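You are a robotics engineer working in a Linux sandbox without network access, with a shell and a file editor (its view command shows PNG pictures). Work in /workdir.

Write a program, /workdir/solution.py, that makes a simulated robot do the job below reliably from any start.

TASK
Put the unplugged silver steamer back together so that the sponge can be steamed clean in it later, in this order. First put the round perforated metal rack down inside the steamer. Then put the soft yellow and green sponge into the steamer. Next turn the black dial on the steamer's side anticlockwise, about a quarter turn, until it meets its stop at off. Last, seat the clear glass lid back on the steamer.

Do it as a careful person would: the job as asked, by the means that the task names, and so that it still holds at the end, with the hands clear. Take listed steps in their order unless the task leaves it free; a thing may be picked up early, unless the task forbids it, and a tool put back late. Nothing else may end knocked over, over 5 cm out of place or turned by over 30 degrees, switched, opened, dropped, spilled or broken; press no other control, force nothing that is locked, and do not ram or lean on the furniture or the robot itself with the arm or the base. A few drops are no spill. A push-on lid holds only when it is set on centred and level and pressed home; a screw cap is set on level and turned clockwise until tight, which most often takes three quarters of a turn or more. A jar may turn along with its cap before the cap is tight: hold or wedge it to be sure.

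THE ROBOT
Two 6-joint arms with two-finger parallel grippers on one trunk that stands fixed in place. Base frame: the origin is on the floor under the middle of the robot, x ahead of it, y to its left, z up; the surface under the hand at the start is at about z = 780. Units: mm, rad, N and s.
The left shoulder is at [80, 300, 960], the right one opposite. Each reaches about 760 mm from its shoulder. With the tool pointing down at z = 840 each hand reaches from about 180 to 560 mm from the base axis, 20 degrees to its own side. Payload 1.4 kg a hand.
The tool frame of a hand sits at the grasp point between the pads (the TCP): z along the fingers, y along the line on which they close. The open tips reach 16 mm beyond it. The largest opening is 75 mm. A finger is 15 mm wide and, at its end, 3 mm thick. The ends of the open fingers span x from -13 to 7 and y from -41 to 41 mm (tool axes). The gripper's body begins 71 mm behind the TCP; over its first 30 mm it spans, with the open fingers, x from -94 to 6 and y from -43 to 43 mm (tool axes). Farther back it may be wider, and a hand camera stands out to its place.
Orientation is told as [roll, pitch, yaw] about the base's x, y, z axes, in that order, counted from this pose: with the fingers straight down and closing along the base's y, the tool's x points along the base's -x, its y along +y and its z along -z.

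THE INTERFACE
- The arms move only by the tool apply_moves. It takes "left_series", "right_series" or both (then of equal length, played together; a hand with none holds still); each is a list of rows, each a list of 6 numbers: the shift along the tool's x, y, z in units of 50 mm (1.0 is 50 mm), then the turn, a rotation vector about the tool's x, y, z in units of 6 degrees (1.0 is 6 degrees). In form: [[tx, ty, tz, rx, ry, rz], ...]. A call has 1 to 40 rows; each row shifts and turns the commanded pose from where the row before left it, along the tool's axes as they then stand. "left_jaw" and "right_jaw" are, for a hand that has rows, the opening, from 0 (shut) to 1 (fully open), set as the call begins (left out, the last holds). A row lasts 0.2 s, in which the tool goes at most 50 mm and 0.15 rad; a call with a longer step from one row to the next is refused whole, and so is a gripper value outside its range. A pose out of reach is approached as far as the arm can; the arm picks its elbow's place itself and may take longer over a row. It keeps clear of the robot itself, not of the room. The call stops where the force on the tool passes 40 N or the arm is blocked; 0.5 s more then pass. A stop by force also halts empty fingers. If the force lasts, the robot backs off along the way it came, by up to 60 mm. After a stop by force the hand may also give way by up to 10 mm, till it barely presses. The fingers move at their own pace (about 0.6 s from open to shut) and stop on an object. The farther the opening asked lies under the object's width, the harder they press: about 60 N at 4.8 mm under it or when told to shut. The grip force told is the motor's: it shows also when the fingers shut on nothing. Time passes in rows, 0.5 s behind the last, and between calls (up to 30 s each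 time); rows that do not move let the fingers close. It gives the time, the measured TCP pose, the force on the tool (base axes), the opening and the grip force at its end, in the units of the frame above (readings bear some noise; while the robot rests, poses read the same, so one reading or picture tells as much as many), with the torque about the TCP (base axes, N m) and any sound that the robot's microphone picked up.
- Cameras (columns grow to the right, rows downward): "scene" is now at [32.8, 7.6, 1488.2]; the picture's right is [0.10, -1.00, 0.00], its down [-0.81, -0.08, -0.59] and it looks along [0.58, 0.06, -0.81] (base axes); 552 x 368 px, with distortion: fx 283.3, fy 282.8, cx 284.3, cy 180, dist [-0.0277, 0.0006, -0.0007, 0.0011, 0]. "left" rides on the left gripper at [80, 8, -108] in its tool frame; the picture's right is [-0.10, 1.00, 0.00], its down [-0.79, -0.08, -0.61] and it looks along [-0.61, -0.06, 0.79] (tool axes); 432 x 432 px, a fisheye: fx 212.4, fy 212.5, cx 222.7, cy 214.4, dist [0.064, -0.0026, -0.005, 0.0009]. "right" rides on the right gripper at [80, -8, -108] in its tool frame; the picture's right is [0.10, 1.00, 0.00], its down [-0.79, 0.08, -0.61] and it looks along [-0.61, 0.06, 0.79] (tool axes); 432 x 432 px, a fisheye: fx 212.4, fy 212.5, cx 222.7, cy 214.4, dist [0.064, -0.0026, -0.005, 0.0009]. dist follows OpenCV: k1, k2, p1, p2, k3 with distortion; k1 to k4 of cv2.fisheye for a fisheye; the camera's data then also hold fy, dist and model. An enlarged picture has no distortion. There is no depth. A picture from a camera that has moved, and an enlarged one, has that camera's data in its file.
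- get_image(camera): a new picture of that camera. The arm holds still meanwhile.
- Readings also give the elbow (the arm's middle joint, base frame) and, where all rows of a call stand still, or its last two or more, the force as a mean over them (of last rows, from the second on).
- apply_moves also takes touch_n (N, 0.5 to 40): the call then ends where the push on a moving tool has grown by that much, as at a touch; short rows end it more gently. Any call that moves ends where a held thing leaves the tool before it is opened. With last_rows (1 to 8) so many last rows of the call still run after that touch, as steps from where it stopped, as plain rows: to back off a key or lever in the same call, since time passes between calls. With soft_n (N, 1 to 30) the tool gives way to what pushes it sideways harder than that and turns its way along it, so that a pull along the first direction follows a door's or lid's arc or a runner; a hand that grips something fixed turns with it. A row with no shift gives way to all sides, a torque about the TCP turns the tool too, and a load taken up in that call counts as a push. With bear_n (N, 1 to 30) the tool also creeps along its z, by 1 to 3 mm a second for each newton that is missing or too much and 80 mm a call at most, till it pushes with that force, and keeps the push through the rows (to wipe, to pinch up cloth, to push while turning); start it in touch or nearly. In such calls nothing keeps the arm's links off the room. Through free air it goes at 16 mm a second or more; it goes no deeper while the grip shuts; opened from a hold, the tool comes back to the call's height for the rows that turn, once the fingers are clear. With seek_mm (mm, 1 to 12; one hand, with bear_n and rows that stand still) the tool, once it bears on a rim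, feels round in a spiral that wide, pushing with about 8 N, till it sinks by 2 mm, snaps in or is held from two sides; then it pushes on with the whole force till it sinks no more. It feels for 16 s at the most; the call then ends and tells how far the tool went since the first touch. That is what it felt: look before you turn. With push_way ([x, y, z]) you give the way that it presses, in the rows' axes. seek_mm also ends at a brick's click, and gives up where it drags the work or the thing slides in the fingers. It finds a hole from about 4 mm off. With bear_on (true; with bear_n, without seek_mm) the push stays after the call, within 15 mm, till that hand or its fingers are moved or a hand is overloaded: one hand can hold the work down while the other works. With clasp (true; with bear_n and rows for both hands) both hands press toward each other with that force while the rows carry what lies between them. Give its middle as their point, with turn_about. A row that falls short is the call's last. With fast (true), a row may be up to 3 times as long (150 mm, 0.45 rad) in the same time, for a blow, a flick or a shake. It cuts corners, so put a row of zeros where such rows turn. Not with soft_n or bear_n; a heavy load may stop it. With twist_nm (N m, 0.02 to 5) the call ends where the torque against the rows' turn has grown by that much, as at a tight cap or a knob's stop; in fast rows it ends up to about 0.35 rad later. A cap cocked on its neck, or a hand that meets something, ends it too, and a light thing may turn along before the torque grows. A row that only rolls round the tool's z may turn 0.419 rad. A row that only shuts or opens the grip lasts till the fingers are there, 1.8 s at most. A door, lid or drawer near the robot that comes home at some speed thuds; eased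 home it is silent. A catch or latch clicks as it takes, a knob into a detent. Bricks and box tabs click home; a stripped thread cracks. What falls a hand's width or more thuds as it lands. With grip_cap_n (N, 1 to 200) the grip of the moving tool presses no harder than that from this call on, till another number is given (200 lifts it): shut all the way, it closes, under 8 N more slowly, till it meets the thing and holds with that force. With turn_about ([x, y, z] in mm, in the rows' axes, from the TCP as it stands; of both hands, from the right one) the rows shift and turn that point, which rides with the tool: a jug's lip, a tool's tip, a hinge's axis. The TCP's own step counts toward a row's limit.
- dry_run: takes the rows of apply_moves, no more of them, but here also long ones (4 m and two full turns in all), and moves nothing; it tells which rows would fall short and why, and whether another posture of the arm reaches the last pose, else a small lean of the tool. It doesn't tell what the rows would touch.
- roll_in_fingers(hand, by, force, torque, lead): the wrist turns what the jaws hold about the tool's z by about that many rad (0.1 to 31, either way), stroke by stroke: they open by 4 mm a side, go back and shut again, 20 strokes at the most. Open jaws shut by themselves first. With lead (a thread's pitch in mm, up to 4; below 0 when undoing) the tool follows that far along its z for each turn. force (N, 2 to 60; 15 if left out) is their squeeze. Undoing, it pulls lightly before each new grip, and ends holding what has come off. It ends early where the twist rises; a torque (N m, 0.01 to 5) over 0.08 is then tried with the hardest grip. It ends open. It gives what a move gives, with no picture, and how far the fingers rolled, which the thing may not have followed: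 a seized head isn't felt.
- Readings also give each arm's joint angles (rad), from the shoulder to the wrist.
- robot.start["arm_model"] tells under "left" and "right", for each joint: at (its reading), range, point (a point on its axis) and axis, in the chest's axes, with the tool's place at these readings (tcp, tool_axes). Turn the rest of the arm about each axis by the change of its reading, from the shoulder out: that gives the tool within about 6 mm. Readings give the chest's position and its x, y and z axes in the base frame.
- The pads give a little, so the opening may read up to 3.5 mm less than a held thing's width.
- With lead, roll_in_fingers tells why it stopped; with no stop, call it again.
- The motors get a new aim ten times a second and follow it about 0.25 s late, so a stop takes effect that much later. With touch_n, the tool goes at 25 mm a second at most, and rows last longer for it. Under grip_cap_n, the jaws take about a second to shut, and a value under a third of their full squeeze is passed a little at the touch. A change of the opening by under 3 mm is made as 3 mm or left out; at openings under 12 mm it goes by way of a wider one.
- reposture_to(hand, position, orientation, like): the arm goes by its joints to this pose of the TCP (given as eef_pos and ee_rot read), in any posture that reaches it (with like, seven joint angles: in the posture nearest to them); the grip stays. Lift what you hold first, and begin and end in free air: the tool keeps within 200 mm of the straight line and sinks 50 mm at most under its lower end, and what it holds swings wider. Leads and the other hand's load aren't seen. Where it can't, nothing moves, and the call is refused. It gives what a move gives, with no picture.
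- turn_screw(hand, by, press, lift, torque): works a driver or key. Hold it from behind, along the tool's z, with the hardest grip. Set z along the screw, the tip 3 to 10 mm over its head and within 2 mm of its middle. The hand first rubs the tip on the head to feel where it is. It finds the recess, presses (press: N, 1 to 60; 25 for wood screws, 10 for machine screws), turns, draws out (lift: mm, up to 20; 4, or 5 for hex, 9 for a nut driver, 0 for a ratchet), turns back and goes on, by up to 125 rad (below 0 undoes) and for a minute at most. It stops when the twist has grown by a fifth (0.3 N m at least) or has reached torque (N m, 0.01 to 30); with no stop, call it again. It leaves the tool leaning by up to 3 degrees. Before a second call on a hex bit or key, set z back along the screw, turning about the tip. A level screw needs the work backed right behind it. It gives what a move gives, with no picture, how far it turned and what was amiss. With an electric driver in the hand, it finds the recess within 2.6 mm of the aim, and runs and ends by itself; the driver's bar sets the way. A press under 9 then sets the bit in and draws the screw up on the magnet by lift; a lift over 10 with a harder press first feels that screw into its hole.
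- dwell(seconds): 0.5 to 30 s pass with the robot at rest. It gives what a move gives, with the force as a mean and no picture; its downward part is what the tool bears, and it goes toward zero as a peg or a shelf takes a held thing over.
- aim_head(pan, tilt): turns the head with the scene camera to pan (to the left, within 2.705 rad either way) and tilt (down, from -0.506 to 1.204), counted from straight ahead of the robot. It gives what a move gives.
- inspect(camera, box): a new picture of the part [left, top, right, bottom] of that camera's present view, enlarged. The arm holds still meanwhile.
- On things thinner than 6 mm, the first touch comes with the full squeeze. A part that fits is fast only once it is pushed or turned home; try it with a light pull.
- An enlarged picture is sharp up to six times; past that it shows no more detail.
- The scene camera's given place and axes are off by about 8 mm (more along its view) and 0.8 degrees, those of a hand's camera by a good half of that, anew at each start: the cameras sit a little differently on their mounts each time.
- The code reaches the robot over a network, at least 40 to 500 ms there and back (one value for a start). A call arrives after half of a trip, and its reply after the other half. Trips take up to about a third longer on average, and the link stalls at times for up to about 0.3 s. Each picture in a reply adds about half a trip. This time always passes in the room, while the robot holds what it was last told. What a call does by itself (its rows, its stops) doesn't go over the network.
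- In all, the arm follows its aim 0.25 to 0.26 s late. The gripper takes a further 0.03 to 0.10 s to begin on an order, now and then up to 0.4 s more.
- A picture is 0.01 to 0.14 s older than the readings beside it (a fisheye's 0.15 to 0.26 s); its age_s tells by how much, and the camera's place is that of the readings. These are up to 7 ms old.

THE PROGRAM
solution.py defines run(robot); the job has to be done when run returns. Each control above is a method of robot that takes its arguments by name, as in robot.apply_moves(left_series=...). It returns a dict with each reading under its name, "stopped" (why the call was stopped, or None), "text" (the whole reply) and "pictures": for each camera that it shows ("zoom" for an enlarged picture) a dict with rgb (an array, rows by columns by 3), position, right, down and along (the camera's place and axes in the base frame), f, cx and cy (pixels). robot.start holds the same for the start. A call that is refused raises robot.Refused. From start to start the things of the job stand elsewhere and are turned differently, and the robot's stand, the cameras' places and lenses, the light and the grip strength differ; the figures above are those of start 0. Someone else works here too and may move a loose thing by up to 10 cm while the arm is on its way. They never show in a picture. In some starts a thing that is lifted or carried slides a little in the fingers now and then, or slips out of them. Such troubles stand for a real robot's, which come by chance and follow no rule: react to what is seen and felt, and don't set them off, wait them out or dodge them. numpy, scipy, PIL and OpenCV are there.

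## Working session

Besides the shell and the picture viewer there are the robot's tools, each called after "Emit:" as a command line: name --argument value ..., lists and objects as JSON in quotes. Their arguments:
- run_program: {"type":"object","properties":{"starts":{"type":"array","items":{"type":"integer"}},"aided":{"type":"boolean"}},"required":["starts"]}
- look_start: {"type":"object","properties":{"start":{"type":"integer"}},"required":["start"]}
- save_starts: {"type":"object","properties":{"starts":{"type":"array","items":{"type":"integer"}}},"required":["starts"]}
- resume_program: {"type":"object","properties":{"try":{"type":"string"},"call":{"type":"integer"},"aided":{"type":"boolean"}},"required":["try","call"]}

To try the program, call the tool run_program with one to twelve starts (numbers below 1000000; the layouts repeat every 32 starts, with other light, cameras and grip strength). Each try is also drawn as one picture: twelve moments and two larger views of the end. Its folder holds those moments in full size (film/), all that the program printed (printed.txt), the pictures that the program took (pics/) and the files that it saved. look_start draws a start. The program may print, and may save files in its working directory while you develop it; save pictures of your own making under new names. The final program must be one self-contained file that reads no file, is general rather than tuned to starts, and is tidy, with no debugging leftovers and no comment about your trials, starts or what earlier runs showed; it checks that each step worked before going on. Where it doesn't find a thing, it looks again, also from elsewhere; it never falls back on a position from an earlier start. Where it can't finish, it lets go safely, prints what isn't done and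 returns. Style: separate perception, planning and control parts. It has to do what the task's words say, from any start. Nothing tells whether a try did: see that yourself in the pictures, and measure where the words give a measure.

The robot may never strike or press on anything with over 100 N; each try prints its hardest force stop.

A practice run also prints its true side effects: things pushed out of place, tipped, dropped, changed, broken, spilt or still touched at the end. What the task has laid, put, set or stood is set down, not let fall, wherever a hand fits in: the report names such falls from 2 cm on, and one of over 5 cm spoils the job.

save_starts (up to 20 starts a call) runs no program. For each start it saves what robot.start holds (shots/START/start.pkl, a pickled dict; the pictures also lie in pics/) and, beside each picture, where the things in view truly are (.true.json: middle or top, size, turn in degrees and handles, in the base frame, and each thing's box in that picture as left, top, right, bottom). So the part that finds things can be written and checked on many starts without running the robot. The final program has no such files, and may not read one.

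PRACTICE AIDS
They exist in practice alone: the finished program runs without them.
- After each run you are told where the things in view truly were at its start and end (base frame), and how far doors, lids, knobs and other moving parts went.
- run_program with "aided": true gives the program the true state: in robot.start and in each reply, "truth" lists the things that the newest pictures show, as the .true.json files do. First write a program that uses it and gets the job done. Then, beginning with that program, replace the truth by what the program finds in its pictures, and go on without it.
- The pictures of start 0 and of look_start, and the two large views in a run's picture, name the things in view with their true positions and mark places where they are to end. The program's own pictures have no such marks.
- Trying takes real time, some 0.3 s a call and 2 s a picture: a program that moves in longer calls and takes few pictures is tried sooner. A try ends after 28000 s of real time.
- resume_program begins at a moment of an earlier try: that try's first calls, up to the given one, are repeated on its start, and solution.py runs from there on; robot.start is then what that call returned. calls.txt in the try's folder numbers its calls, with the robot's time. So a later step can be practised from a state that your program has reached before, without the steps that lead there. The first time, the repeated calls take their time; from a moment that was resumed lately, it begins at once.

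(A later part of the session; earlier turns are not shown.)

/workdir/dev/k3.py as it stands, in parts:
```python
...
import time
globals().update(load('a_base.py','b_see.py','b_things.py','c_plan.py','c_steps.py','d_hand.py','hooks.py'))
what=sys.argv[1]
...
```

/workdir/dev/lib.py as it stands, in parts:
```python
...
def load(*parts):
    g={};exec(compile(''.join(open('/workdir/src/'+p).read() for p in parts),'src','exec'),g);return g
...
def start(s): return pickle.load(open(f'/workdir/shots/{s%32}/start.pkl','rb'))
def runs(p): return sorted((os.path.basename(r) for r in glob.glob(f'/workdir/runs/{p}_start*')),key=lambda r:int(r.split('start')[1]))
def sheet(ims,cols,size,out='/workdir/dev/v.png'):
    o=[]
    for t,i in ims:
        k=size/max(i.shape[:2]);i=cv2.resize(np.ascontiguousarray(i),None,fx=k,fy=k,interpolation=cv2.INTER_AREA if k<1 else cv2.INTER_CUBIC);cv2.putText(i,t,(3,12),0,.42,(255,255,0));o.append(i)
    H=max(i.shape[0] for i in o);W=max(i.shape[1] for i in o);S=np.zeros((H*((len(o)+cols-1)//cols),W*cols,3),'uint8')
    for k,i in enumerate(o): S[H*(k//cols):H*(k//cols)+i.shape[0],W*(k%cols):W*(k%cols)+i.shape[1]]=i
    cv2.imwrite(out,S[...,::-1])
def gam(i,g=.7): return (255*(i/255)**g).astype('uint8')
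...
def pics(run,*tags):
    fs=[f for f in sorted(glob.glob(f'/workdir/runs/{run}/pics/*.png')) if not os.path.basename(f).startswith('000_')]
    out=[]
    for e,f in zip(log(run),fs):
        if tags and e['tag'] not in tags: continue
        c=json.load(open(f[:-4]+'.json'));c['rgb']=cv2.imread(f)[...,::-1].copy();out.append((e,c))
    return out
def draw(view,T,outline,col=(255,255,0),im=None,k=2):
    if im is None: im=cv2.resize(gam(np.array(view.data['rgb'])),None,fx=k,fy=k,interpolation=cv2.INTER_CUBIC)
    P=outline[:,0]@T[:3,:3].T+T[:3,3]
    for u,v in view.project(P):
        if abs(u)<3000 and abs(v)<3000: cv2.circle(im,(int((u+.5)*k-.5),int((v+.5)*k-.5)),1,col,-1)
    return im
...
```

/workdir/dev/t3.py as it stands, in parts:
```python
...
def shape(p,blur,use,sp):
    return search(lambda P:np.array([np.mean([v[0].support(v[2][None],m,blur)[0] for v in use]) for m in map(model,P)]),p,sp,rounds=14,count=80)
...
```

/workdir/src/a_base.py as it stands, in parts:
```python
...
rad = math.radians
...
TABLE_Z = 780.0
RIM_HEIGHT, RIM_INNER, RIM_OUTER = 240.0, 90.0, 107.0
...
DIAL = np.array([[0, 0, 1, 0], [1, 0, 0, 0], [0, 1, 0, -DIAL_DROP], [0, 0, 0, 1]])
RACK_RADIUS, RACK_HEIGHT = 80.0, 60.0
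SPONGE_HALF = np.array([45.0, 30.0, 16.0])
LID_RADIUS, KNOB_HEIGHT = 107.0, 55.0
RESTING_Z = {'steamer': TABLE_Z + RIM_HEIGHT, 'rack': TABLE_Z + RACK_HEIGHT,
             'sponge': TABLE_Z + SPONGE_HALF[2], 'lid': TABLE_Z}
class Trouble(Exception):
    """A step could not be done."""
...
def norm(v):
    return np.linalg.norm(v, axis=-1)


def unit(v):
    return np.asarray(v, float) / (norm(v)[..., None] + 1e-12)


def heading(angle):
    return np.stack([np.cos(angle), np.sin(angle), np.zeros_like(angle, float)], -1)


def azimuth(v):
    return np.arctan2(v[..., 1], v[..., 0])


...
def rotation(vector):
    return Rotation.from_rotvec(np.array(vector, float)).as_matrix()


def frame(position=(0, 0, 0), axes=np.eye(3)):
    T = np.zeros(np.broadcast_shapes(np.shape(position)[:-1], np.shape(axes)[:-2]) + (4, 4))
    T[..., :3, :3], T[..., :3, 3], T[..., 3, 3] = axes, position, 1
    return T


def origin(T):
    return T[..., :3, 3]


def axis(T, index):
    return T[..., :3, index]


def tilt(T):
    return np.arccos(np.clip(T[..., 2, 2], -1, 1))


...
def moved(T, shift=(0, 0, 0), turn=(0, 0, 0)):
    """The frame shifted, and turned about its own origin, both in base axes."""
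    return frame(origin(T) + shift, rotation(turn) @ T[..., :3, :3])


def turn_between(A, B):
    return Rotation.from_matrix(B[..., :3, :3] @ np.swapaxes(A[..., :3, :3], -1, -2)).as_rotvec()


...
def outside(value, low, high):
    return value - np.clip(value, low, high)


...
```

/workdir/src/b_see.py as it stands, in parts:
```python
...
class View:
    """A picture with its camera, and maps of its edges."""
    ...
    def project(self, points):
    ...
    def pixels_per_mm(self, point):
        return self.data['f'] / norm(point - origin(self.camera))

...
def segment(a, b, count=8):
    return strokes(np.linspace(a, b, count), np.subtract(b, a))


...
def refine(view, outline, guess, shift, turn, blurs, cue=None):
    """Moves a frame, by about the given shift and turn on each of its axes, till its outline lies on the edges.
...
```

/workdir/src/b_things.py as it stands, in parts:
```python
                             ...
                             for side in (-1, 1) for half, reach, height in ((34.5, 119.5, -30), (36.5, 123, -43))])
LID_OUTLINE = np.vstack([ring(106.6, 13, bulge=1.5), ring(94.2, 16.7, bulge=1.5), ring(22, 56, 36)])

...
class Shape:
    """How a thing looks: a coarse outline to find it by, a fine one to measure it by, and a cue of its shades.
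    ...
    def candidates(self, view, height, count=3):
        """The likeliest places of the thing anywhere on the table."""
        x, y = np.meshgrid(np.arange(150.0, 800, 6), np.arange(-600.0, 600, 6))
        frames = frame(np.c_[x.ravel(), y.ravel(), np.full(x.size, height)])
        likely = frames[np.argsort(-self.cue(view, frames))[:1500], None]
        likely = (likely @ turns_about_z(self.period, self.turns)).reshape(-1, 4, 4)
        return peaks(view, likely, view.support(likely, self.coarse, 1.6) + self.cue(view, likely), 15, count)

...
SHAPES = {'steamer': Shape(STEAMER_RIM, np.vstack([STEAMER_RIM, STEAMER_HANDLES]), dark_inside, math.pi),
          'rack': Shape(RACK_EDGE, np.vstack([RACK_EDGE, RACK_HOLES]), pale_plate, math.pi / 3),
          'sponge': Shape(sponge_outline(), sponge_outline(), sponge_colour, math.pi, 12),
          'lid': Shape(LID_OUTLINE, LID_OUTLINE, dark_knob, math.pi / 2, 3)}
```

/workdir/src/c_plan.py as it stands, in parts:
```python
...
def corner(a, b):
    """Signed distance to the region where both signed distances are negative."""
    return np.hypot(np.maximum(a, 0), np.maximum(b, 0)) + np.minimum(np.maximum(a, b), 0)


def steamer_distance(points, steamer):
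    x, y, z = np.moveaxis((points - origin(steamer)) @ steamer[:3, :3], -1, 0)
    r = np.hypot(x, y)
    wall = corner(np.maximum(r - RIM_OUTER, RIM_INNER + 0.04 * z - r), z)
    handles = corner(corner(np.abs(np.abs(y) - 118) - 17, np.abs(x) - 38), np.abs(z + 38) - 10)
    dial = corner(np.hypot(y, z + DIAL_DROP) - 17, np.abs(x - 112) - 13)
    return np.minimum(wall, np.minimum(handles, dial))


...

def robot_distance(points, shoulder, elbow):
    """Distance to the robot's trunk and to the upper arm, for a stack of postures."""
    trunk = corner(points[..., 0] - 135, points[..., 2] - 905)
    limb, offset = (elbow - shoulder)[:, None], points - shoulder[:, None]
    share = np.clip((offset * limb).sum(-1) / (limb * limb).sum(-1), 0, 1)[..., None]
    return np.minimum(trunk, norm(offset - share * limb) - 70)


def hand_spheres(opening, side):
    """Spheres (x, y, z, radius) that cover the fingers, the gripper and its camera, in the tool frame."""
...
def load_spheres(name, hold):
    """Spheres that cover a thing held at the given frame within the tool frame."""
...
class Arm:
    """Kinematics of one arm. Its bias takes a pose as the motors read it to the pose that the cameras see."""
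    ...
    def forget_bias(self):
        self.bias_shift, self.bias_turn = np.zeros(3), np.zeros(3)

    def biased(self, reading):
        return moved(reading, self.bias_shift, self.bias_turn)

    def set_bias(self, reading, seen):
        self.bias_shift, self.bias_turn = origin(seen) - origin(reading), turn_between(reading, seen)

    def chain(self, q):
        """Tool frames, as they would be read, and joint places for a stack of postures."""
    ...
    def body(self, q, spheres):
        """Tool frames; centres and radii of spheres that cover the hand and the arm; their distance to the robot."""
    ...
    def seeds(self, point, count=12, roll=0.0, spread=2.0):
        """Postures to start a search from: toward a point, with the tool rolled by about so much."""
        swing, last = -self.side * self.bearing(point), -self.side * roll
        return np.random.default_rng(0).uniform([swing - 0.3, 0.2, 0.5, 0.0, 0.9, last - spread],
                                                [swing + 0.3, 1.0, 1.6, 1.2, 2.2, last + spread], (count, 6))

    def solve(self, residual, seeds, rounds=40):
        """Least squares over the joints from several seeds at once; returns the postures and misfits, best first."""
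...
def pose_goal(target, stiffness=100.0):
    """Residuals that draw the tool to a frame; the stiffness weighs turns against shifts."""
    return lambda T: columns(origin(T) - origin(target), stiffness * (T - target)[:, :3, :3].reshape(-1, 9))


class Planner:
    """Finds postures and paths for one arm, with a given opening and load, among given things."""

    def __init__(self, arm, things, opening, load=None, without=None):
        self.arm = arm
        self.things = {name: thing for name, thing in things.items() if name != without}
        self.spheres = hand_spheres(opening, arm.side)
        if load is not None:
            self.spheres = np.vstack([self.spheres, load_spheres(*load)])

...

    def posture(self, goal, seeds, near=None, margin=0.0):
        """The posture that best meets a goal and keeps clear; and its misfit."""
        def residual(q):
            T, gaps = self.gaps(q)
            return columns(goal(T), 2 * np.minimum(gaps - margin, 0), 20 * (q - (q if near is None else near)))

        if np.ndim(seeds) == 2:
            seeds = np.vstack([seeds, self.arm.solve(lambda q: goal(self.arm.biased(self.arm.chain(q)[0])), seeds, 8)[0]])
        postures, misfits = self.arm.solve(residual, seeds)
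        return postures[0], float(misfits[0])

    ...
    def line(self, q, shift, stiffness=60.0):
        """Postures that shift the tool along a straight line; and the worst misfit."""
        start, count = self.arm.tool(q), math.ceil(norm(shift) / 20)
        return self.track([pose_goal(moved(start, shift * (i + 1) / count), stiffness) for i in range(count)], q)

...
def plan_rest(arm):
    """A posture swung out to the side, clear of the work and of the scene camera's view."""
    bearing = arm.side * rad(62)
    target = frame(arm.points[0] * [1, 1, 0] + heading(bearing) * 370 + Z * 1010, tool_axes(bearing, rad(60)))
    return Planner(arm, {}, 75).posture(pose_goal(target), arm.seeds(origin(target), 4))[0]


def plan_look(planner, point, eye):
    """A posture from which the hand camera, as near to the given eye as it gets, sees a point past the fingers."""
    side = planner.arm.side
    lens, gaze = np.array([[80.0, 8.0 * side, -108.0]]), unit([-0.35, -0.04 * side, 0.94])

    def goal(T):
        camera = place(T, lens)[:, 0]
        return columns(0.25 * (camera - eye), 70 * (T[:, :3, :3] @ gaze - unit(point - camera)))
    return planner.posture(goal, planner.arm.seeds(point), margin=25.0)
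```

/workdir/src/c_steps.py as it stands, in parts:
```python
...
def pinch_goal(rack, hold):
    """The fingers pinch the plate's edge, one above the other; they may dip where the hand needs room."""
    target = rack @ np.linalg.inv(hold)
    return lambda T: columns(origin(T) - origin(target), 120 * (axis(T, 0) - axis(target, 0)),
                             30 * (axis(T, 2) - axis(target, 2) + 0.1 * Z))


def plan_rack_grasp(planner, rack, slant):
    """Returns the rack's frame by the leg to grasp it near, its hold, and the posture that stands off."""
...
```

```bash
cd /workdir/src; python - <<'E'
s=open('c_plan.py').read()
a=s.index('def steamer_distance');b=s.index('def robot_distance')
s=s[:a]+'''def distance_to(name, thing, points):
    x, y, z = np.moveaxis((points - origin(thing)) @ thing[:3, :3], -1, 0)
    r = np.hypot(x, y)
    if name == 'steamer':
        wall = corner(np.maximum(r - RIM_OUTER + np.minimum(-0.03 * z, 4), RIM_INNER + 0.04 * z - r), z)
        return np.minimum(wall, corner(corner(np.abs(np.abs(y) - 118) - 17, np.abs(x) - 38), np.abs(z + 38) - 10))
    if name == 'dial':
        return corner(r - 17, np.abs(z - 112) - 13)
    if name == 'sponge':
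        return corner(corner(np.abs(x) - SPONGE_HALF[0], np.abs(y) - SPONGE_HALF[1]), np.abs(z) - SPONGE_HALF[2])
    if name == 'rack':
        return corner(r - RACK_RADIUS, z)
    return np.minimum(corner(r - LID_RADIUS, z - 38 + 24 * (r / LID_RADIUS) ** 2), corner(r - 22, z - 63))


'''+s[b:]
a=s.index('    def __init__(self, arm, things');b=s.index('    def posture(')
s=s[:a]+'''    def __init__(self, arm, things, opening, load=None, without=None, margin=0.0):
        self.arm, self.margin = arm, margin
        self.things = {name: thing for name, thing in things.items() if name != without}
        self.spheres = hand_spheres(opening, arm.side)
        if load is not None:
            self.spheres = np.vstack([self.spheres, load_spheres(*load)])

    def gaps(self, q):
        """Tool frames, and how far each sphere of the arm is from the nearest thing."""
        T, points, radii, distance = self.arm.body(q, self.spheres)
        distance = np.minimum(distance, points[..., 2] - TABLE_Z - np.clip(0.1 * norm(points - origin(T)[:, None]) - 7, -5, 10))
        for name, thing in self.things.items():
            distance = np.minimum(distance, distance_to(name, thing, points))
        return T, distance - radii - self.margin

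'''+s[b:]
s=s.replace("def posture(self, goal, seeds, near=None, margin=0.0):","def posture(self, goal, seeds, near=None):").replace("np.minimum(gaps - margin, 0)","np.minimum(gaps, 0)")
s=s.replace("planner.arm.seeds(point), margin=25.0)","planner.arm.seeds(point))")
open('c_plan.py','w').write(s)
s=open('b_things.py').read()
s+='''

def finger_outline(opening):
    edges = (((7, 2.2, 14), (7, 7.4, -14), 10), ((7, 11.3, -22), (7, 23, -52), 10),
             ((-9.1, 0, 14), (-27.7, 0, -12), 6), ((7, 0.3, 15.8), (7, 2.2, 15.8), 2))
    return np.vstack([segment((a + Y * opening / 2) * [1, side, 1], (b + Y * opening / 2) * [1, side, 1], count)
                      for side in (-1, 1) for a, b, count in edges])


def mount_error(view, tool, opening):
    """The shift, in tool axes, from where a hand camera is said to sit to where its own fingers show it to be."""
    seen, support = refine(view, finger_outline(opening), tool, 3, 0, (8.0, 4.0, 2.0, 1.3))
    return FINGER_OUTLINE_OFFSET - origin(np.linalg.inv(tool) @ seen), support


def levelling(camera, rack):
    """The correction of the scene camera that makes the rack, as it was seen, stand level on the table."""
    turn = rotation(np.cross(axis(rack, 2), Z))
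    sight = turn @ (origin(rack) - origin(camera))
    way = unit(sight) - Z
    shift = way * (RESTING_Z['rack'] - origin(camera)[2] - sight[2]) / way[2]
    return frame(origin(camera) + shift, turn) @ frame(-origin(camera))


def upright(T, height):
    return frame(origin(T) * [1, 1, 0] + Z * height, rotation(Z * azimuth(axis(T, 0))))


def legs_shown(view, rack):
    """How well a view from the side shows legs where the rack's frame has them."""
    legs = np.vstack([segment(out * 56 - Z * 12, out * 47 - Z * 52, 14) for out in heading(np.arange(3) * 2 * math.pi / 3)])
    across = unit(np.cross(origin(rack) - origin(view.camera), Z))
    shifts = np.arange(-7.0, 7.1, 0.5)[:, None] * across
    return float(np.max(sum(view.support(moved(rack, shifts + across * side), legs, 1.5) for side in (-1.6, 1.6))) / 2)
'''
s=s.replace("LID_OUTLINE =","FINGER_OUTLINE_OFFSET = np.array([1.2, -0.8, -3.3])\nLID_OUTLINE =",1)
open('b_things.py','w').write(s)
E
cat > d_hand.py <<'E'


# ---------------------------------------------------------------- control

class Link:
    """The robot together with its newest readings."""

    def __init__(self, robot):
        self.robot, self.readings = robot, dict(robot.start)

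    def call(self, control, **arguments):
        try:
            reply = getattr(self.robot, control)(**arguments)
        except self.robot.Refused as refusal:
            raise Trouble(f'the robot refused {control}: {refusal}') from None
        self.readings.update(reply)
        return reply


class Hand:
    """Moves one arm through postures. The soft joints trail their command, so the command leads by sag and drag."""

    FRICTION = np.radians([0.2, 0.5, 0.4, 0.3, 0.3, 0.3])

    def __init__(self, link, name):
        self.link, self.name = link, name
        self.arm = Arm(link.robot.start, name)
        self.load, self.way_back = None, []
        self.restart()

    def read(self, key):
        return self.link.readings[f'{self.name}_{key}']

    def reading(self):
        return frame(self.read('eef_pos'), Rotation.from_euler('xyz', self.read('ee_rot')).as_matrix() * [-1, 1, -1])

    def tool(self):
        return self.arm.biased(self.reading())

    def posture(self):
        return np.array(self.read('joint angles'))[Arm.JOINTS]

    def restart(self):
        """Takes up the command from where the arm is, as the robot does after a stop."""
        self.aim, self.sag, self.drag = self.reading(), np.zeros(6), np.zeros(6)
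        self.goal = self.command = self.posture()

    def rows_to(self, command, pace):
        """The rows that take the commanded pose to a posture, nearly straight through joint space."""
        commands = np.linspace(self.command, command, 2 + int(np.abs(command - self.command).max() / 0.08))[1:]
        rows, self.command = [], command
        for target in self.arm.chain(commands)[0]:
            step, self.aim = np.linalg.inv(self.aim) @ target, target
            turn = turn_between(np.eye(4), step)
            count = 1 + int(max(norm(origin(step)) / pace, norm(turn) / min(0.14, pace / 200)))
            rows += [np.r_[origin(step) @ rotation(turn * i / count) / 50, turn / rad(6)] / count for i in range(count)]
        return rows

    def follow(self, path, pace=40.0, jaw=None, **options):
        """Runs through postures at up to pace mm a row."""
        rows, before = [], (self.aim, self.command, self.goal)
        for q in path:
            self.drag, self.goal = np.clip(self.drag + 2 * (q - self.goal), -self.FRICTION, self.FRICTION), q
            rows += self.rows_to(np.clip(q + self.sag + self.drag, *self.arm.hard_limits), pace)
        if jaw is not None:
            options[f'{self.name}_jaw'] = float(np.clip(jaw / 75, 0, 1))
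        for i in range(0, len(rows), 40):
            try:
                reply = self.link.call('apply_moves', **{f'{self.name}_series': np.array(rows[i:i + 40]).tolist()}, **options)
            except Trouble:
                self.restart()
                raise
            if reply['stopped'] or any('out of reach' in key for key in reply):
                self.restart()
                raise Trouble(f"the {self.name} arm fell short: {reply['stopped'] or 'out of reach'}")

    def enter(self, path, pace=15.0, **options):
        """Follows a path into a tight place and notes the way back out."""
        self.way_back = [self.goal, *path[:-1]][::-1] + self.way_back
        self.follow(path, pace, **options)

    def leave(self, pace=20.0, **options):
        path, self.way_back = self.way_back, []
        if path:
            self.follow(path, pace, **options)

    def lag(self):
        """The shift and the turn from where the tool is to where it should be."""
        tool, wanted = self.tool(), self.arm.tool(self.goal)
        return origin(wanted) - origin(tool), turn_between(tool, wanted)

    def trim(self):
        """Adds to the lead the least change of the joints that makes up for the lag."""
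        goal, now = pose_goal(self.arm.chain(self.goal[None])[0][0]), self.posture()
        residuals = goal(self.arm.chain(now + 1e-4 * np.eye(7, 6, -1))[0])
        J = (residuals[1:] - residuals[0]) / 1e-4
        change = -np.linalg.solve(J @ J.T + 60 ** 2 * np.eye(6), J @ goal(self.reading()[None])[0])
        self.sag = np.clip(self.sag + change, -0.3, 0.3)
        self.drag = np.clip(self.drag + change, -self.FRICTION, self.FRICTION)

    def settle(self, within=2.5, tries=3):
        for _ in range(tries):
            shift, turn = self.lag()
            if norm(shift) < within and norm(turn) < within / 100:
                break
            self.trim()
            self.follow([self.goal], pace=15.0)

    def set_jaw(self, opening, **options):
        self.follow([self.goal] * 3, jaw=opening, **options)


class Eyes:
    """Takes pictures and finds things in them. The world is the base frame as the levelled scene camera sees it."""

    GAZES = ((0.0, 0.98), (-0.35, 0.9), (0.35, 0.9))
    HALF_SIZE = {'steamer': 150, 'rack': 100, 'sponge': 80, 'lid': 125}
    SCENE_SUPPORT = {'steamer': 0.35, 'rack': 0.5, 'sponge': 0.45, 'lid': 0.42}
    HAND_SUPPORT = {'steamer': 0.27, 'rack': 0.33, 'sponge': 0.4, 'lid': 0.24}

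    def __init__(self, link):
        self.link, self.gaze, self.overview = link, None, None
        self.scene_mount, self.correction = np.eye(4), np.eye(4)
        self.hand_mounts = {'left': np.zeros(3), 'right': np.zeros(3)}

    def picture(self, camera, correction, around=None, point=None, half=None):
        """A whole picture; or, given one, its enlarged part that spans half so many mm around a point."""
        if around is None:
            return View(self.link.call('get_image', camera=camera)['pictures'][camera], correction)
        size = np.array(around.brightness.shape[::-1])
        reach = np.minimum(half * around.pixels_per_mm(point) * size / size[1], size / 2)
        middle = np.clip(around.project(point), reach, size - reach)
        box = [int(value) for value in np.r_[middle - reach, middle + reach]]
        return View(self.link.call('inspect', camera=camera, box=box)['pictures']['zoom'], correction)

    def survey(self, gaze):
        if gaze != self.gaze:
            self.link.call('aim_head', pan=gaze[0], tilt=gaze[1])
        self.gaze, self.overview = gaze, self.picture('scene', np.eye(4))
        camera = self.overview.camera
        self.overview.camera = camera @ self.scene_mount
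        self.correction = self.overview.camera @ np.linalg.inv(camera)

    def close_up(self, point, half):
        """An enlarged scene picture; the head is raised for what is high above the table."""
        gaze = (0.0, 0.72) if point[2] > TABLE_Z + RIM_HEIGHT + 15 else self.GAZES[0]
        size = np.array([1.0, 1.0]) if self.overview is None else np.array(self.overview.brightness.shape[::-1])
        margin = half * self.overview.pixels_per_mm(point)
        if gaze != self.gaze and norm(outside(self.overview.project(point), margin, size - margin)) > 0:
            self.survey(gaze)
        return self.picture('scene', self.correction, self.overview, point, half)

    def measure(self, name, guess, reach=25.0, lean=0.02, depth=8.0, turned=False):
        """A thing's frame near a guess, by the scene camera; None if it does not show there."""
        view = self.close_up(origin(guess), self.HALF_SIZE[name] + reach / 2)
        T, support = SHAPES[name].measure(view, guess, reach, lean, depth, turned)
        return T if support > self.SCENE_SUPPORT[name] else None

    def find(self, name):
        """A thing's frame anywhere on the table, with other gazes if need be; None if it is not there."""
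        for gaze in self.GAZES:
            self.survey(gaze)
            for guess in SHAPES[name].candidates(self.overview, RESTING_Z[name]):
                T = self.measure(name, guess, turned=True)
                if T is not None:
                    return T
        return None

    def level_by(self, rack):
        if tilt(rack) < rad(4):
            camera = self.overview.camera
            self.scene_mount = self.scene_mount @ np.linalg.inv(camera) @ levelling(camera, rack) @ camera
            self.survey(self.gaze)

    def calibrate(self, hand, picture):
        error, support = mount_error(View(picture), hand.reading(), hand.read('opening'))
        if support > 0.3:
            self.hand_mounts[hand.name] = error

    def hand_view(self, hand, point=None, half=None):
        """The hand camera's picture, placed in the world; enlarged around a point if one is given."""
        correction = hand.tool() @ frame(self.hand_mounts[hand.name]) @ np.linalg.inv(hand.reading())
        view = self.picture(hand.name, correction)
        return view if point is None else self.picture(hand.name, correction, view, point, half)

    def sight(self, hand, name, thing, reach=40.0):
        """Sets the arm's bias so that its camera sees a thing where it is known to be; returns the tool's shift."""
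        seen, support = SHAPES[name].measure(self.hand_view(hand), thing, reach, 0.04)
        if support < self.HAND_SUPPORT[name]:
            raise Trouble(f'the {hand.name} hand does not see the {name} where it was')
        return self.align(hand, seen, thing, {'steamer': (1, 1, 0.5), 'rack': 1, 'sponge': (0.4, 0.4, 1), 'lid': (1, 1, 0)}[name])

    @staticmethod
    def align(hand, seen, thing, trust):
        turn, tool = turn_between(seen, thing) * trust, hand.tool()
        hand.arm.set_bias(hand.reading(), frame(origin(thing), rotation(turn)) @ frame(-origin(seen)) @ tool)
        return norm(origin(hand.tool()) - origin(tool))
E
cat > e_job.py <<'E'


# ---------------------------------------------------------------- the job

class Job:
    def __init__(self, robot):
        self.link = Link(robot)
        self.left, self.right = Hand(self.link, 'left'), Hand(self.link, 'right')
        self.eyes, self.things = Eyes(self.link), {}

    # ------------------------------------------------------------ shared moves

    def planner(self, hand, opening=None, without=None, margin=0.0):
        opening = hand.read('opening') if opening is None else opening
        return Planner(hand.arm, self.things, opening, hand.load, without, margin)

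    def go(self, hand, q, jaw=None):
        """Moves through free air to a posture."""
        if hand.load is None:
            hand.sag = np.zeros(6)
        route = self.planner(hand, max(jaw or 0, hand.read('opening'))).route(hand.goal, q)
        hand.follow(route, 40.0 if hand.load is None else 25.0, jaw)

    def rest(self, hand):
        hand.leave()
        hand.arm.forget_bias()
        home = plan_rest(hand.arm)
        if norm(hand.goal - home) > 0.01:
            self.go(hand, home)

    def note(self, name, T):
        self.things[name] = upright(T, RESTING_Z[name])
        if name == 'steamer':
            if axis(T, 0) @ [-1, -0.4, 0] < 0:
                self.things[name] = moved(self.things[name], turn=Z * math.pi)
            self.things['dial'] = self.things[name] @ DIAL
        return self.things[name]

    def find(self, name):
        T = self.eyes.find(name)
        if T is None:
            raise Trouble(f'the {name} is not to be seen on the table')
        return self.note(name, T)

    def prepare(self):
        """Swings the arms out of the view, calibrates the cameras and finds the things."""
        for hand in (self.left, self.right):
            self.eyes.calibrate(hand, self.link.robot.start['pictures'][hand.name])
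        for hand in (self.left, self.right):
            hand.follow(self.planner(hand).line(hand.goal, Z * 90)[0])
            self.rest(hand)
        rack = self.eyes.find('rack')
        if rack is not None:
            self.eyes.level_by(rack)
        for name in RESTING_Z:
            self.find(name)

    def check_steamer(self, hand):
        """Sets the arm's bias by the steamer's rim."""
        self.eyes.sight(hand, 'steamer', self.things['steamer'])

    def weigh(self, hand, name, lean, turned=False):
        """Measures with the scene camera how the load lies in the fingers; returns its frame."""
        guess = hand.tool() @ hand.load[1]
        T = self.eyes.measure(name, guess, 35.0, lean, 10.0, turned)
        if T is None:
            raise Trouble(f'the {name} is not to be seen in the fingers')
        hand.load = name, np.linalg.inv(hand.tool()) @ T
        return T

    # ------------------------------------------------------------ the rack

    def stand_off_rack(self, hand, rack, slant):
        """Brings the open fingers before the plate's edge; returns the rack's frame by the nearest leg, and the hold."""
        planner = self.planner(hand, 40)
        rack, hold, ready = plan_rack_grasp(self.planner(hand, 40, 'rack'), rack, slant)
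        descent = planner.line(ready, Z * 60)[0][::-1] + [ready]
        self.go(hand, descent[0], jaw=40)
        self.eyes.sight(hand, 'rack', rack)
        return rack, hold

    def pick_rack(self, hand):
        rack = self.find('rack')
        reach = norm((origin(self.things['steamer']) - hand.arm.points[1])[:2])
        slant = rad(np.interp(reach, [570, 645], [35, 55]))
        for _ in range(2):
            rack, hold = self.stand_off_rack(hand, rack, slant)
            planner = self.planner(hand, 40, 'rack')
            grasp = planner.posture(pinch_goal(rack, hold), hand.goal)[0]
            approach = planner.line(grasp, -50 * unit(axis(hand.arm.tool(grasp), 2) * [1, 1, 0]))[0][::-1] + [grasp]
            hand.enter(approach[:1], 20.0)
            hand.settle()
            view, other = self.eyes.hand_view(hand, origin(rack) - Z * 25, 75), moved(rack, turn=Z * math.pi / 3)
            if legs_shown(view, rack) >= legs_shown(view, other):
                break
            rack = other
            hand.leave()
        else:
            raise Trouble("the rack's legs are not to be made out")
        hand.enter(approach[1:])
        hand.settle()
        dip = -axis(hand.tool(), 2)[2]
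        hand.follow(planner.line(hand.goal, Z * (2 + 70 * dip))[0] * 3, 10.0, jaw=0, grip_cap_n=200)
        hand.way_back = []
        hand.follow(planner.line(hand.goal, Z * 70)[0], 15.0)
        if not 0.3 < hand.read('opening') < 6:
            raise Trouble('the fingers missed the rack')
        hand.load = 'rack', hold
        del self.things['rack']

    def lower_rack(self, hand):
        hand.arm.forget_bias()
        self.go(hand, plan_rack_entry(self.planner(hand), hand.load[1])[0][0])
        for _ in range(2):
            hand.settle(4.0)
            self.check_steamer(hand)
            self.weigh(hand, 'rack', 0.08, turned=True)
            path, misfit = plan_rack_entry(self.planner(hand), hand.load[1])
            hand.follow(path[:1], 15.0)
        for part in (path[1:3], path[3:6], path[6:9], path[9:]):
            hand.trim()
            hand.enter(part, 12.0)
        hand.trim()
        hand.follow(self.planner(hand, without='steamer').line(hand.goal, -Z * 8)[0], 6.0)
        rack, hand.load = hand.tool() @ hand.load[1], None
        hand.set_jaw(14)
        hand.set_jaw(28)
        hand.leave(12.0)
        return rack

    def look_inside(self, hand):
        """Looks into the steamer from above; returns the view, placed by the rim."""
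        rim = origin(self.things['steamer'])
        self.go(hand, plan_look(self.planner(hand, 0, margin=25.0), rim - Z * 70, rim + Z * 190)[0], jaw=0)
        self.check_steamer(hand)
        return self.eyes.hand_view(hand, rim - Z * 90, 125)
E
cat > hooks.py <<'E'


# ======== dev hooks ========
import pickle,time,sys
np.set_printoptions(precision=1,suppress=True,linewidth=220)
LOG=[];NAMES={'rack':'steaming rack','steamer':'food steamer','sponge':'sponge','dial':'food steamer heat dial','lid':'food steamer lid'}
TRUTH={};TAG=[''];OUT=[];N=[0];JOB=[None]
def say(*a):
    if not OUT: OUT.append(open('trace.txt','w'))
    print(*a,file=OUT[0],flush=True)
def caller(k=2,n=2):
    f=sys._getframe(k);o=[]
    while f and len(o)<n:
        if f.f_code.co_name not in('call','follow','picture','hand_view','close_up','wrapped','<module>','enter','<genexpr>','<lambda>'): o.append(f.f_code.co_name)
        f=f.f_back
    return '<'.join(o)
def describe(T):
    R=T[:3,:3];z=R[:,2];az=math.atan2(z[1],z[0]);el=math.asin(np.clip(-z[2],-1,1));y=np.array([-math.sin(az),math.cos(az),0]);x=np.cross(y,z)
    return '%s%s'%(T[:3,3].round().astype(int),np.degrees([az,el,math.atan2(R[:,0]@y,R[:,0]@x)]).round().astype(int))
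def thing(T): return '%s yaw %.0f tilt %.1f high %.0f'%(origin(T),np.degrees(azimuth(axis(T,0))),np.degrees(tilt(T)),np.degrees(azimuth(-axis(T,2))))
def truth_frame(name,t):
    c=np.array(t['centre'],float)
    if name=='sponge':
        k=np.array(t['corners'])[:,:2];e=k[1]-k[0];f=k[2]-k[1];yaw=azimuth(e if norm(e)>norm(f) else f)
    else: yaw=rad(t['yaw']+{'steamer':-90,'rack':17.2,'lid':0}[name])
    return frame([c[0],c[1],RESTING_Z[name]],rotation(Z*yaw))
def brief(t): return ' '.join('%s %s'%(k[0],v) for k,v in t.items() if k in('centre','yaw','tilt','now'))
_call=Link.call
def call(self,control,**a):
    N[0]+=1
    try: r=_call(self,control,**a)
    except Trouble as e: say('   !! refused',N[0],e);raise
    now={n:t for t in r.get('truth',[]) for n in NAMES if NAMES[n]==t['name']}
    for n,t in now.items():
        if n not in TRUTH or brief(TRUTH[n])!=brief(t): say('      TRUE',n,brief(t))
    TRUTH.update(now)
    if r.get('pictures'):
        LOG.append(dict(n=N[0],tag=caller(1,3),control=control,args=a,truth=now,things=dict(JOB[0].things) if JOB[0] else {},readings={k:v for k,v in self.readings.items() if k not in('pictures','text','truth')}))
        pickle.dump(LOG,open('log.pkl','wb'))
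    notes=[(k,v) for k,v in r.items() if k not in self.robot.start and not any(w in k for w in('allow','mean','truth','taken','times;'))]
    if notes or r.get('stopped'): say('   !!',N[0],r.get('stopped'),notes)
    return r
Link.call=call
_follow=Hand.follow
def follow(self,path,*a,**k):
    try: _follow(self,path,*a,**k)
    finally:
        s,t=self.lag();say('  %d %s %s %s lag %s %.1f sag %s F %s op %.1f'%(N[0],self.name[0],caller(),describe(self.tool()),s.round().astype(int),np.degrees(norm(t)),np.degrees(self.sag).round().astype(int),np.round(self.read('force')).astype(int),self.read('opening')))
Hand.follow=follow
_picture=Eyes.picture
def picture(self,*a,**k):
    v=_picture(self,*a,**k);LOG[-1]['camera']=v.camera;v.index=len(LOG)-1;pickle.dump(LOG,open('log.pkl','wb'));return v
Eyes.picture=picture
_measure=Shape.measure
def measure(self,view,guess,*a,**k):
    T,q=_measure(self,view,guess,*a,**k);name=[n for n in SHAPES if SHAPES[n] is self][0]
    if hasattr(view,'index'): LOG[view.index].setdefault('fits',[]).append((name,guess,T,q,a,k));pickle.dump(LOG,open('log.pkl','wb'))
    if JOB[0]: say('    %d fit %s %s %.2f %s off %s %s'%(N[0],name,caller(2,2),q,thing(T),origin(T-guess).round(),np.degrees(turn_between(guess,T)).round()))
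    return T,q
Shape.measure=measure
def traced(name,show):
    f=globals()[name]
    def wrapped(*a,**k):
        r=f(*a,**k)
        if JOB[0]: say('    %s'%name,show(r,*a))
        return r
    globals()[name]=wrapped
for n_,s_ in dict(legs_shown=lambda r,v,T:'%.2f yaw %.0f'%(r,np.degrees(azimuth(axis(T,0)))%120),mount_error=lambda r,*a:r,
    plan_rack_entry=lambda r,P,h:'%.0f %s hold %s'%(r[1],thing(P.arm.tool(r[0][-1])@h),origin(h)),plan_rack_push=lambda r,P,*a:'%.0f %s'%(r[1],describe(P.arm.tool(r[0][-1]))),
    plan_sponge_entry=lambda r,P,h,f:'%.0f %s'%(r[1],thing(P.arm.tool(r[0][-1])@h)),plan_dial=lambda r,*a:'%.0f'%r[2]).items():
    if n_ in globals(): traced(n_,s_)
E
cat > x3.py <<'E'
def run(robot):
    job=JOB[0]=Job(robot)
    try:
        job.prepare();job.pick_rack(job.right);job.lower_rack(job.right);job.look_inside(job.right);job.rest(job.right)
        job.eyes.close_up(origin(job.things['steamer'])-Z*50,130);job.look_inside(job.left)
    except Trouble as t: print('TROUBLE',t)
E
cat > ../mk.sh <<'E'
#!/bin/sh
cd /workdir/src; cat a_base.py b_see.py b_things.py c_plan.py c_steps.py d_hand.py e_job.py "$@" > ../solution.py; python -m pyflakes ../solution.py 2>/dev/null; python -c "import ast;ast.parse(open('../solution.py').read())"
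E
chmod +x ../mk.sh; ../mk.sh hooks.py x3.py
```

```text
(no output)
```

Emit:
run_program --starts '[3]' --aided true

```text
start 3: the program ran to its end; ended at 107 s after 54 calls; force stops 0; side effects: none; picture: runs/013_start3/film.png
truly, at the start (base frame, mm): steaming rack middle [512.0, -278.0, 810.0], turned -6.0 degrees; food steamer middle [503.0, 0.0, 900.0], turned -90.0 degrees; sponge middle [310.0, -330.0, 796.0]; food steamer heat dial middle [388.0, 0.0, 832.0], turned to 120.0 degrees (shut 210.0, open 0.0); food steamer lid middle [479.0, 284.0, 811.0], turned -105.0 degrees; net mat middle [647.0, -542.0, 782.0], its own corners [[798.0, -680.0, 783.0], [801.0, -407.0, 781.0], [512.0, -389.0, 781.0], [493.0, -677.0, 782.0]], 100% lying open; raw flower cracker middle [778.0, 220.0, 786.0]; raw flower cracker middle [759.0, 128.0, 786.0]; food steamer cord middle [715.0, 27.0, 793.0]; net mat middle [713.0, -600.0, 784.0], its own corners [[866.0, -735.0, 783.0], [848.0, -448.0, 782.0], [574.0, -452.0, 782.0], [566.0, -738.0, 785.0]], 100% lying open
truly, at the end (base frame, mm): steaming rack middle [515.0, -26.0, 873.0], turned 34.0 degrees; food steamer middle [503.0, 0.0, 900.0], turned -90.0 degrees; sponge middle [310.0, -330.0, 796.0]; food steamer heat dial middle [388.0, 0.0, 832.0], turned to 120.0 degrees (shut 210.0, open 0.0); food steamer lid middle [479.0, 284.0, 811.0], turned -105.0 degrees; food steamer cord middle [715.0, 27.0, 793.0]; raw flower cracker middle [759.0, 128.0, 786.0]
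truly, parts that move: food steamer heat dial turns from 210 (shut) to 0 (open) degrees: 120 at the start, 120 to 120 on the way, 120 at the end
```

```bash
cd /workdir; cat runs/013_start3/printed.txt; cat runs/013_start3/trace.txt | cut -c1-190; cd dev; cat > sv.py <<'E'
"""sv.py RUN(prefix or full) TAGSUBSTR [cols size] : show pictures with fits"""
from lib import *
globals().update(load('a_base.py','b_see.py','b_things.py'))
o=[]
for r in [x for p in sys.argv[1].split(',') for x in ([p] if 'start' in p else runs(p))]:
    for e,c in pics(r):
        if not any((t[1:]==str(e['n']) if t[0]=='#' else (t.rstrip('!') in e['tag'] and (t[-1]!='!' or e['control']=='inspect'))) for t in sys.argv[2].split(',')): continue
        v=View(c);v.camera=e['camera'];im=cv2.resize(gam(c['rgb'],.6),None,fx=2,fy=2,interpolation=cv2.INTER_CUBIC)
        for f in e.get('fits',[]): draw(v,f[2],SHAPES[f[0]].fine,im=im)
        o.append(('%s #%d %s'%(r[4:],e['n'],e['tag'][:30]),im))
sheet(o,*map(int,sys.argv[3:] or(4,420)));print(len(o))
E
python sv.py 013 'rack,look_inside,run' 4 420
```

```text
    mount_error (array([ 1.3,  0.4, -2.9]), 0.8003010749816895)
    mount_error (array([ 4.6,  1.3, -4.5]), 0.8371898787362235)
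      TRUE rack c [512.0, -278.0, 810.0] y -6.0 t 0
      TRUE steamer c [503.0, 0.0, 900.0] y -90.0 t 0
      TRUE sponge c [310.0, -330.0, 796.0]
      TRUE dial c [388.0, 0.0, 832.0] n 120.0
      TRUE lid c [479.0, 284.0, 811.0] y -105.0 t 0
  1 l prepare<run [393 300 977][150  89 151] lag [0 0 3] 0.6 sag [0 0 0 0 0 0] F [-3  0 -3] op 75.0
  2 l go<rest [ 233  626 1009][62 60  0] lag [1 0 1] 0.6 sag [0 0 0 0 0 0] F [1 2 2] op 75.0
  3 r prepare<run [ 396 -300  974][-59  90 -59] lag [1 0 1] 0.7 sag [0 0 0 0 0 0] F [ 0  0 -4] op 75.0
  4 r go<rest [ 234 -626 1008][-62  60   0] lag [0 0 2] 0.2 sag [0 0 0 0 0 0] F [ 3 -4  2] op 75.0
    7 fit rack measure<find 0.98 [ 505.  -278.1  844.2] yaw 11 tilt 0.4 high -107 off [-5.  4.  4.] [-0.  0. 11.]
    10 fit steamer measure<find 0.60 [ 496.8    3.7 1022.1] yaw 0 tilt 0.6 high 88 off [-1. -2.  2.] [ 1. -0.  0.]
    12 fit rack measure<find 0.97 [ 507.3 -274.6  840. ] yaw 12 tilt 0.1 high 72 off [-3.  1.  0.] [ 0. -0. 12.]
    14 fit sponge measure<find 0.94 [ 305.3 -326.5  794.4] yaw -42 tilt 0.3 high 170 off [-1.  3. -2.] [0. 0. 3.]
    16 fit lid measure<find 0.68 [471.3 286.7 780.5] yaw -17 tilt 0.3 high 41 off [ 3. -1.  0.] [ 0. -0. 13.]
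    18 fit rack measure<find 0.97 [ 507.2 -274.5  840.2] yaw 12 tilt 0.1 high 64 off [-3.  1.  0.] [ 0. -0. 12.]
  19 r go<stand_off_rack [ 490 -377  904][56  7 90] lag [1 0 1] 0.2 sag [0 0 0 0 0 0] F [ 1 -3  0] op 40.0
    20 fit rack sight<stand_off_rack 0.40 [ 509.7 -278.4  841.5] yaw -106 tilt 3.1 high 146 off [ 2. -4.  1.] [2. 3. 3.]
  21 r pick_rack<run [ 490 -377  843][57  8 89] lag [ 1  0 -3] 0.5 sag [0 0 0 0 0 0] F [-3  6  3] op 40.0
  22 r settle<pick_rack [ 493 -379  840][57  8 89] lag [-2  2  0] 0.1 sag [0 1 0 0 0 0] F [ 0 -2 -1] op 40.0
    legs_shown 0.25 yaw 12
    legs_shown 0.09 yaw 72
  25 r pick_rack<run [ 515 -335  835][62  7 90] lag [-1  1  5] 0.5 sag [0 1 0 0 0 0] F [ 1 -3  1] op 40.0
  26 r settle<pick_rack [ 513 -333  839][62  7 91] lag [ 1 -2  1] 0.8 sag [0 0 0 0 0 0] F [ 4 -6 -4] op 40.0
      TRUE rack c [510.0, -280.0, 813.0] y -6.0 t 6
  27 r pick_rack<run [ 513 -332  848][62  7 91] lag [ 1 -2  2] 1.1 sag [0 0 0 0 0 0] F [ 3 -4 -4] op 2.5
      TRUE rack c [510.0, -280.0, 877.0] y -6.0 t 7
  28 r pick_rack<run [ 513 -331  914][62  7 91] lag [ 1 -3  7] 0.8 sag [0 0 0 0 0 0] F [ 1 -1 -3] op 2.5
    plan_rack_entry 3 [495.2   7.3 910.9] yaw -99 tilt 70.8 high -57 hold [34.4  0.  49.1]
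      TRUE rack c [506.0, -14.0, 1111.0] y 23.0 t 73
  29 r go<lower_rack [ 487  -17 1175][48 36 25] lag [ 3 -2 10] 2.1 sag [0 0 0 0 0 0] F [-2 -2 -3] op 2.5
      TRUE rack c [511.0, -13.0, 1121.0] y 23.0 t 73
  30 r settle<lower_rack [ 491  -19 1185][47 34 23] lag [-1  0  0] 0.3 sag [ 0 -1 -1 -1  0  0] F [4 3 2] op 2.5
    31 fit steamer sight<check_steamer 0.34 [ 498.5   -0.1 1020.9] yaw -178 tilt 3.1 high 138 off [ 2. -4.  1.] [2. 2. 1.]
      TRUE rack c [511.0, -14.0, 1121.0] y 23.0 t 73
    32 fit rack measure<weigh 0.68 [ 490.4   12.7 1129.9] yaw -131 tilt 73.4 high -55 off [-0. -2.  0.] [ 2. -3.  1.]
    plan_rack_entry 3 [495.6   6.  910.6] yaw -105 tilt 70.1 high -57 hold [34.4 -1.3 47.8]
      TRUE rack c [516.0, -22.0, 1121.0] y 20.0 t 71
  33 r lower_rack<run [ 489  -19 1184][44 34 23] lag [ 0  1 -1] 0.4 sag [ 0 -1 -1 -1  0  0] F [-4 -2 -6] op 2.5
    34 fit steamer sight<check_steamer 0.36 [ 497.2    4.5 1019.6] yaw -178 tilt 0.5 high 168 off [ 0.  1. -0.] [0. 1. 2.]
    35 fit rack measure<weigh 0.69 [ 496.4    4.  1132.2] yaw -130 tilt 70.4 high -57 off [ 2. -1.  1.] [0. 1. 1.]
    plan_rack_entry 2 [495.6   6.1 910.4] yaw -104 tilt 69.7 high -57 hold [33.1 -2.3 48.1]
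      TRUE rack c [515.0, -20.0, 1124.0] y 20.0 t 70
  36 r lower_rack<run [ 486  -19 1188][44 33 23] lag [ 1  1 -5] 0.6 sag [ 0 -1 -1 -1  0  0] F [4 3 3] op 2.5
      TRUE rack c [515.0, -21.0, 1073.0] y 23.0 t 70
  37 r lower_rack<run [ 492  -16 1139][47 39 25] lag [0 1 6] 0.8 sag [ 0  0  0 -1 -1  0] F [3 2 2] op 2.5
      TRUE rack c [517.0, -21.0, 1017.0] y 26.0 t 70
  38 r lower_rack<run [ 500  -11 1084][51 46 27] lag [-1 -1  2] 0.2 sag [ 0 -1 -1 -1  0  0] F [5 3 2] op 2.5
      TRUE rack c [520.0, -21.0, 967.0] y 29.0 t 71
  39 r lower_rack<run [ 505   -7 1034][56 51 30] lag [ 0 -1 -7] 1.1 sag [ 0 -1 -1 -1  0  0] F [-7 -4 -4] op 2.5
      TRUE rack c [521.0, -21.0, 900.0] y 31.0 t 70
  40 r lower_rack<run [512  -2 967][62 56 35] lag [-2 -2 -1] 1.0 sag [ 0  0  0 -1  0  0] F [-11  -5  -4] op 2.5
      TRUE rack c [522.0, -21.0, 900.0] y 32.0 t 70
  41 r lower_rack<run [512  -2 966][61 56 35] lag [-2 -2 -8] 1.6 sag [0 0 0 0 0 0] F [-3 -2  0] op 2.5
      TRUE rack c [523.0, -23.0, 897.0] y 34.0 t 67
  42 r set_jaw<lower_rack [511  -2 962][62 57 35] lag [-1 -2 -4] 1.0 sag [0 0 0 0 0 0] F [1 1 1] op 14.5
      TRUE rack c [523.0, -24.0, 895.0] y 32.0 t 66
  43 r set_jaw<lower_rack [509  -2 964][62 57 35] lag [ 1 -2 -6] 1.1 sag [0 0 0 0 0 0] F [-7 -3 -1] op 27.6
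      TRUE rack c [515.0, -26.0, 873.0] y 34.0 t 45
  44 r leave<lower_rack [ 485  -21 1195][44 32 23] lag [  1   3 -12] 1.6 sag [0 0 0 0 0 0] F [6 1 4] op 27.6
  45 r go<look_inside [ 456   13 1060][  -5   63 -161] lag [ 0 -1  5] 0.6 sag [0 0 0 0 0 0] F [-4 -6 -3] op 0.0
    46 fit steamer sight<check_steamer 0.49 [ 495.7    2.2 1023.8] yaw 176 tilt 1.9 high -9 off [-1. -1.  4.] [-0. -2. -4.]
  49 r go<rest [ 234 -628 1009][-62  60   0] lag [-1  1  1] 0.3 sag [0 0 0 0 0 0] F [ 2 -4  2] op 0.0
  51 l go<look_inside [ 456   -4 1068][  3  64 162] lag [1 0 0] 0.2 sag [0 0 0 0 0 0] F [-8 10 -7] op 0.0
    52 fit steamer sight<check_steamer 0.46 [ 505.4   15.7 1016.8] yaw -177 tilt 1.0 high -65 off [ 9. 12. -3.] [-1. -0.  3.]
14
```

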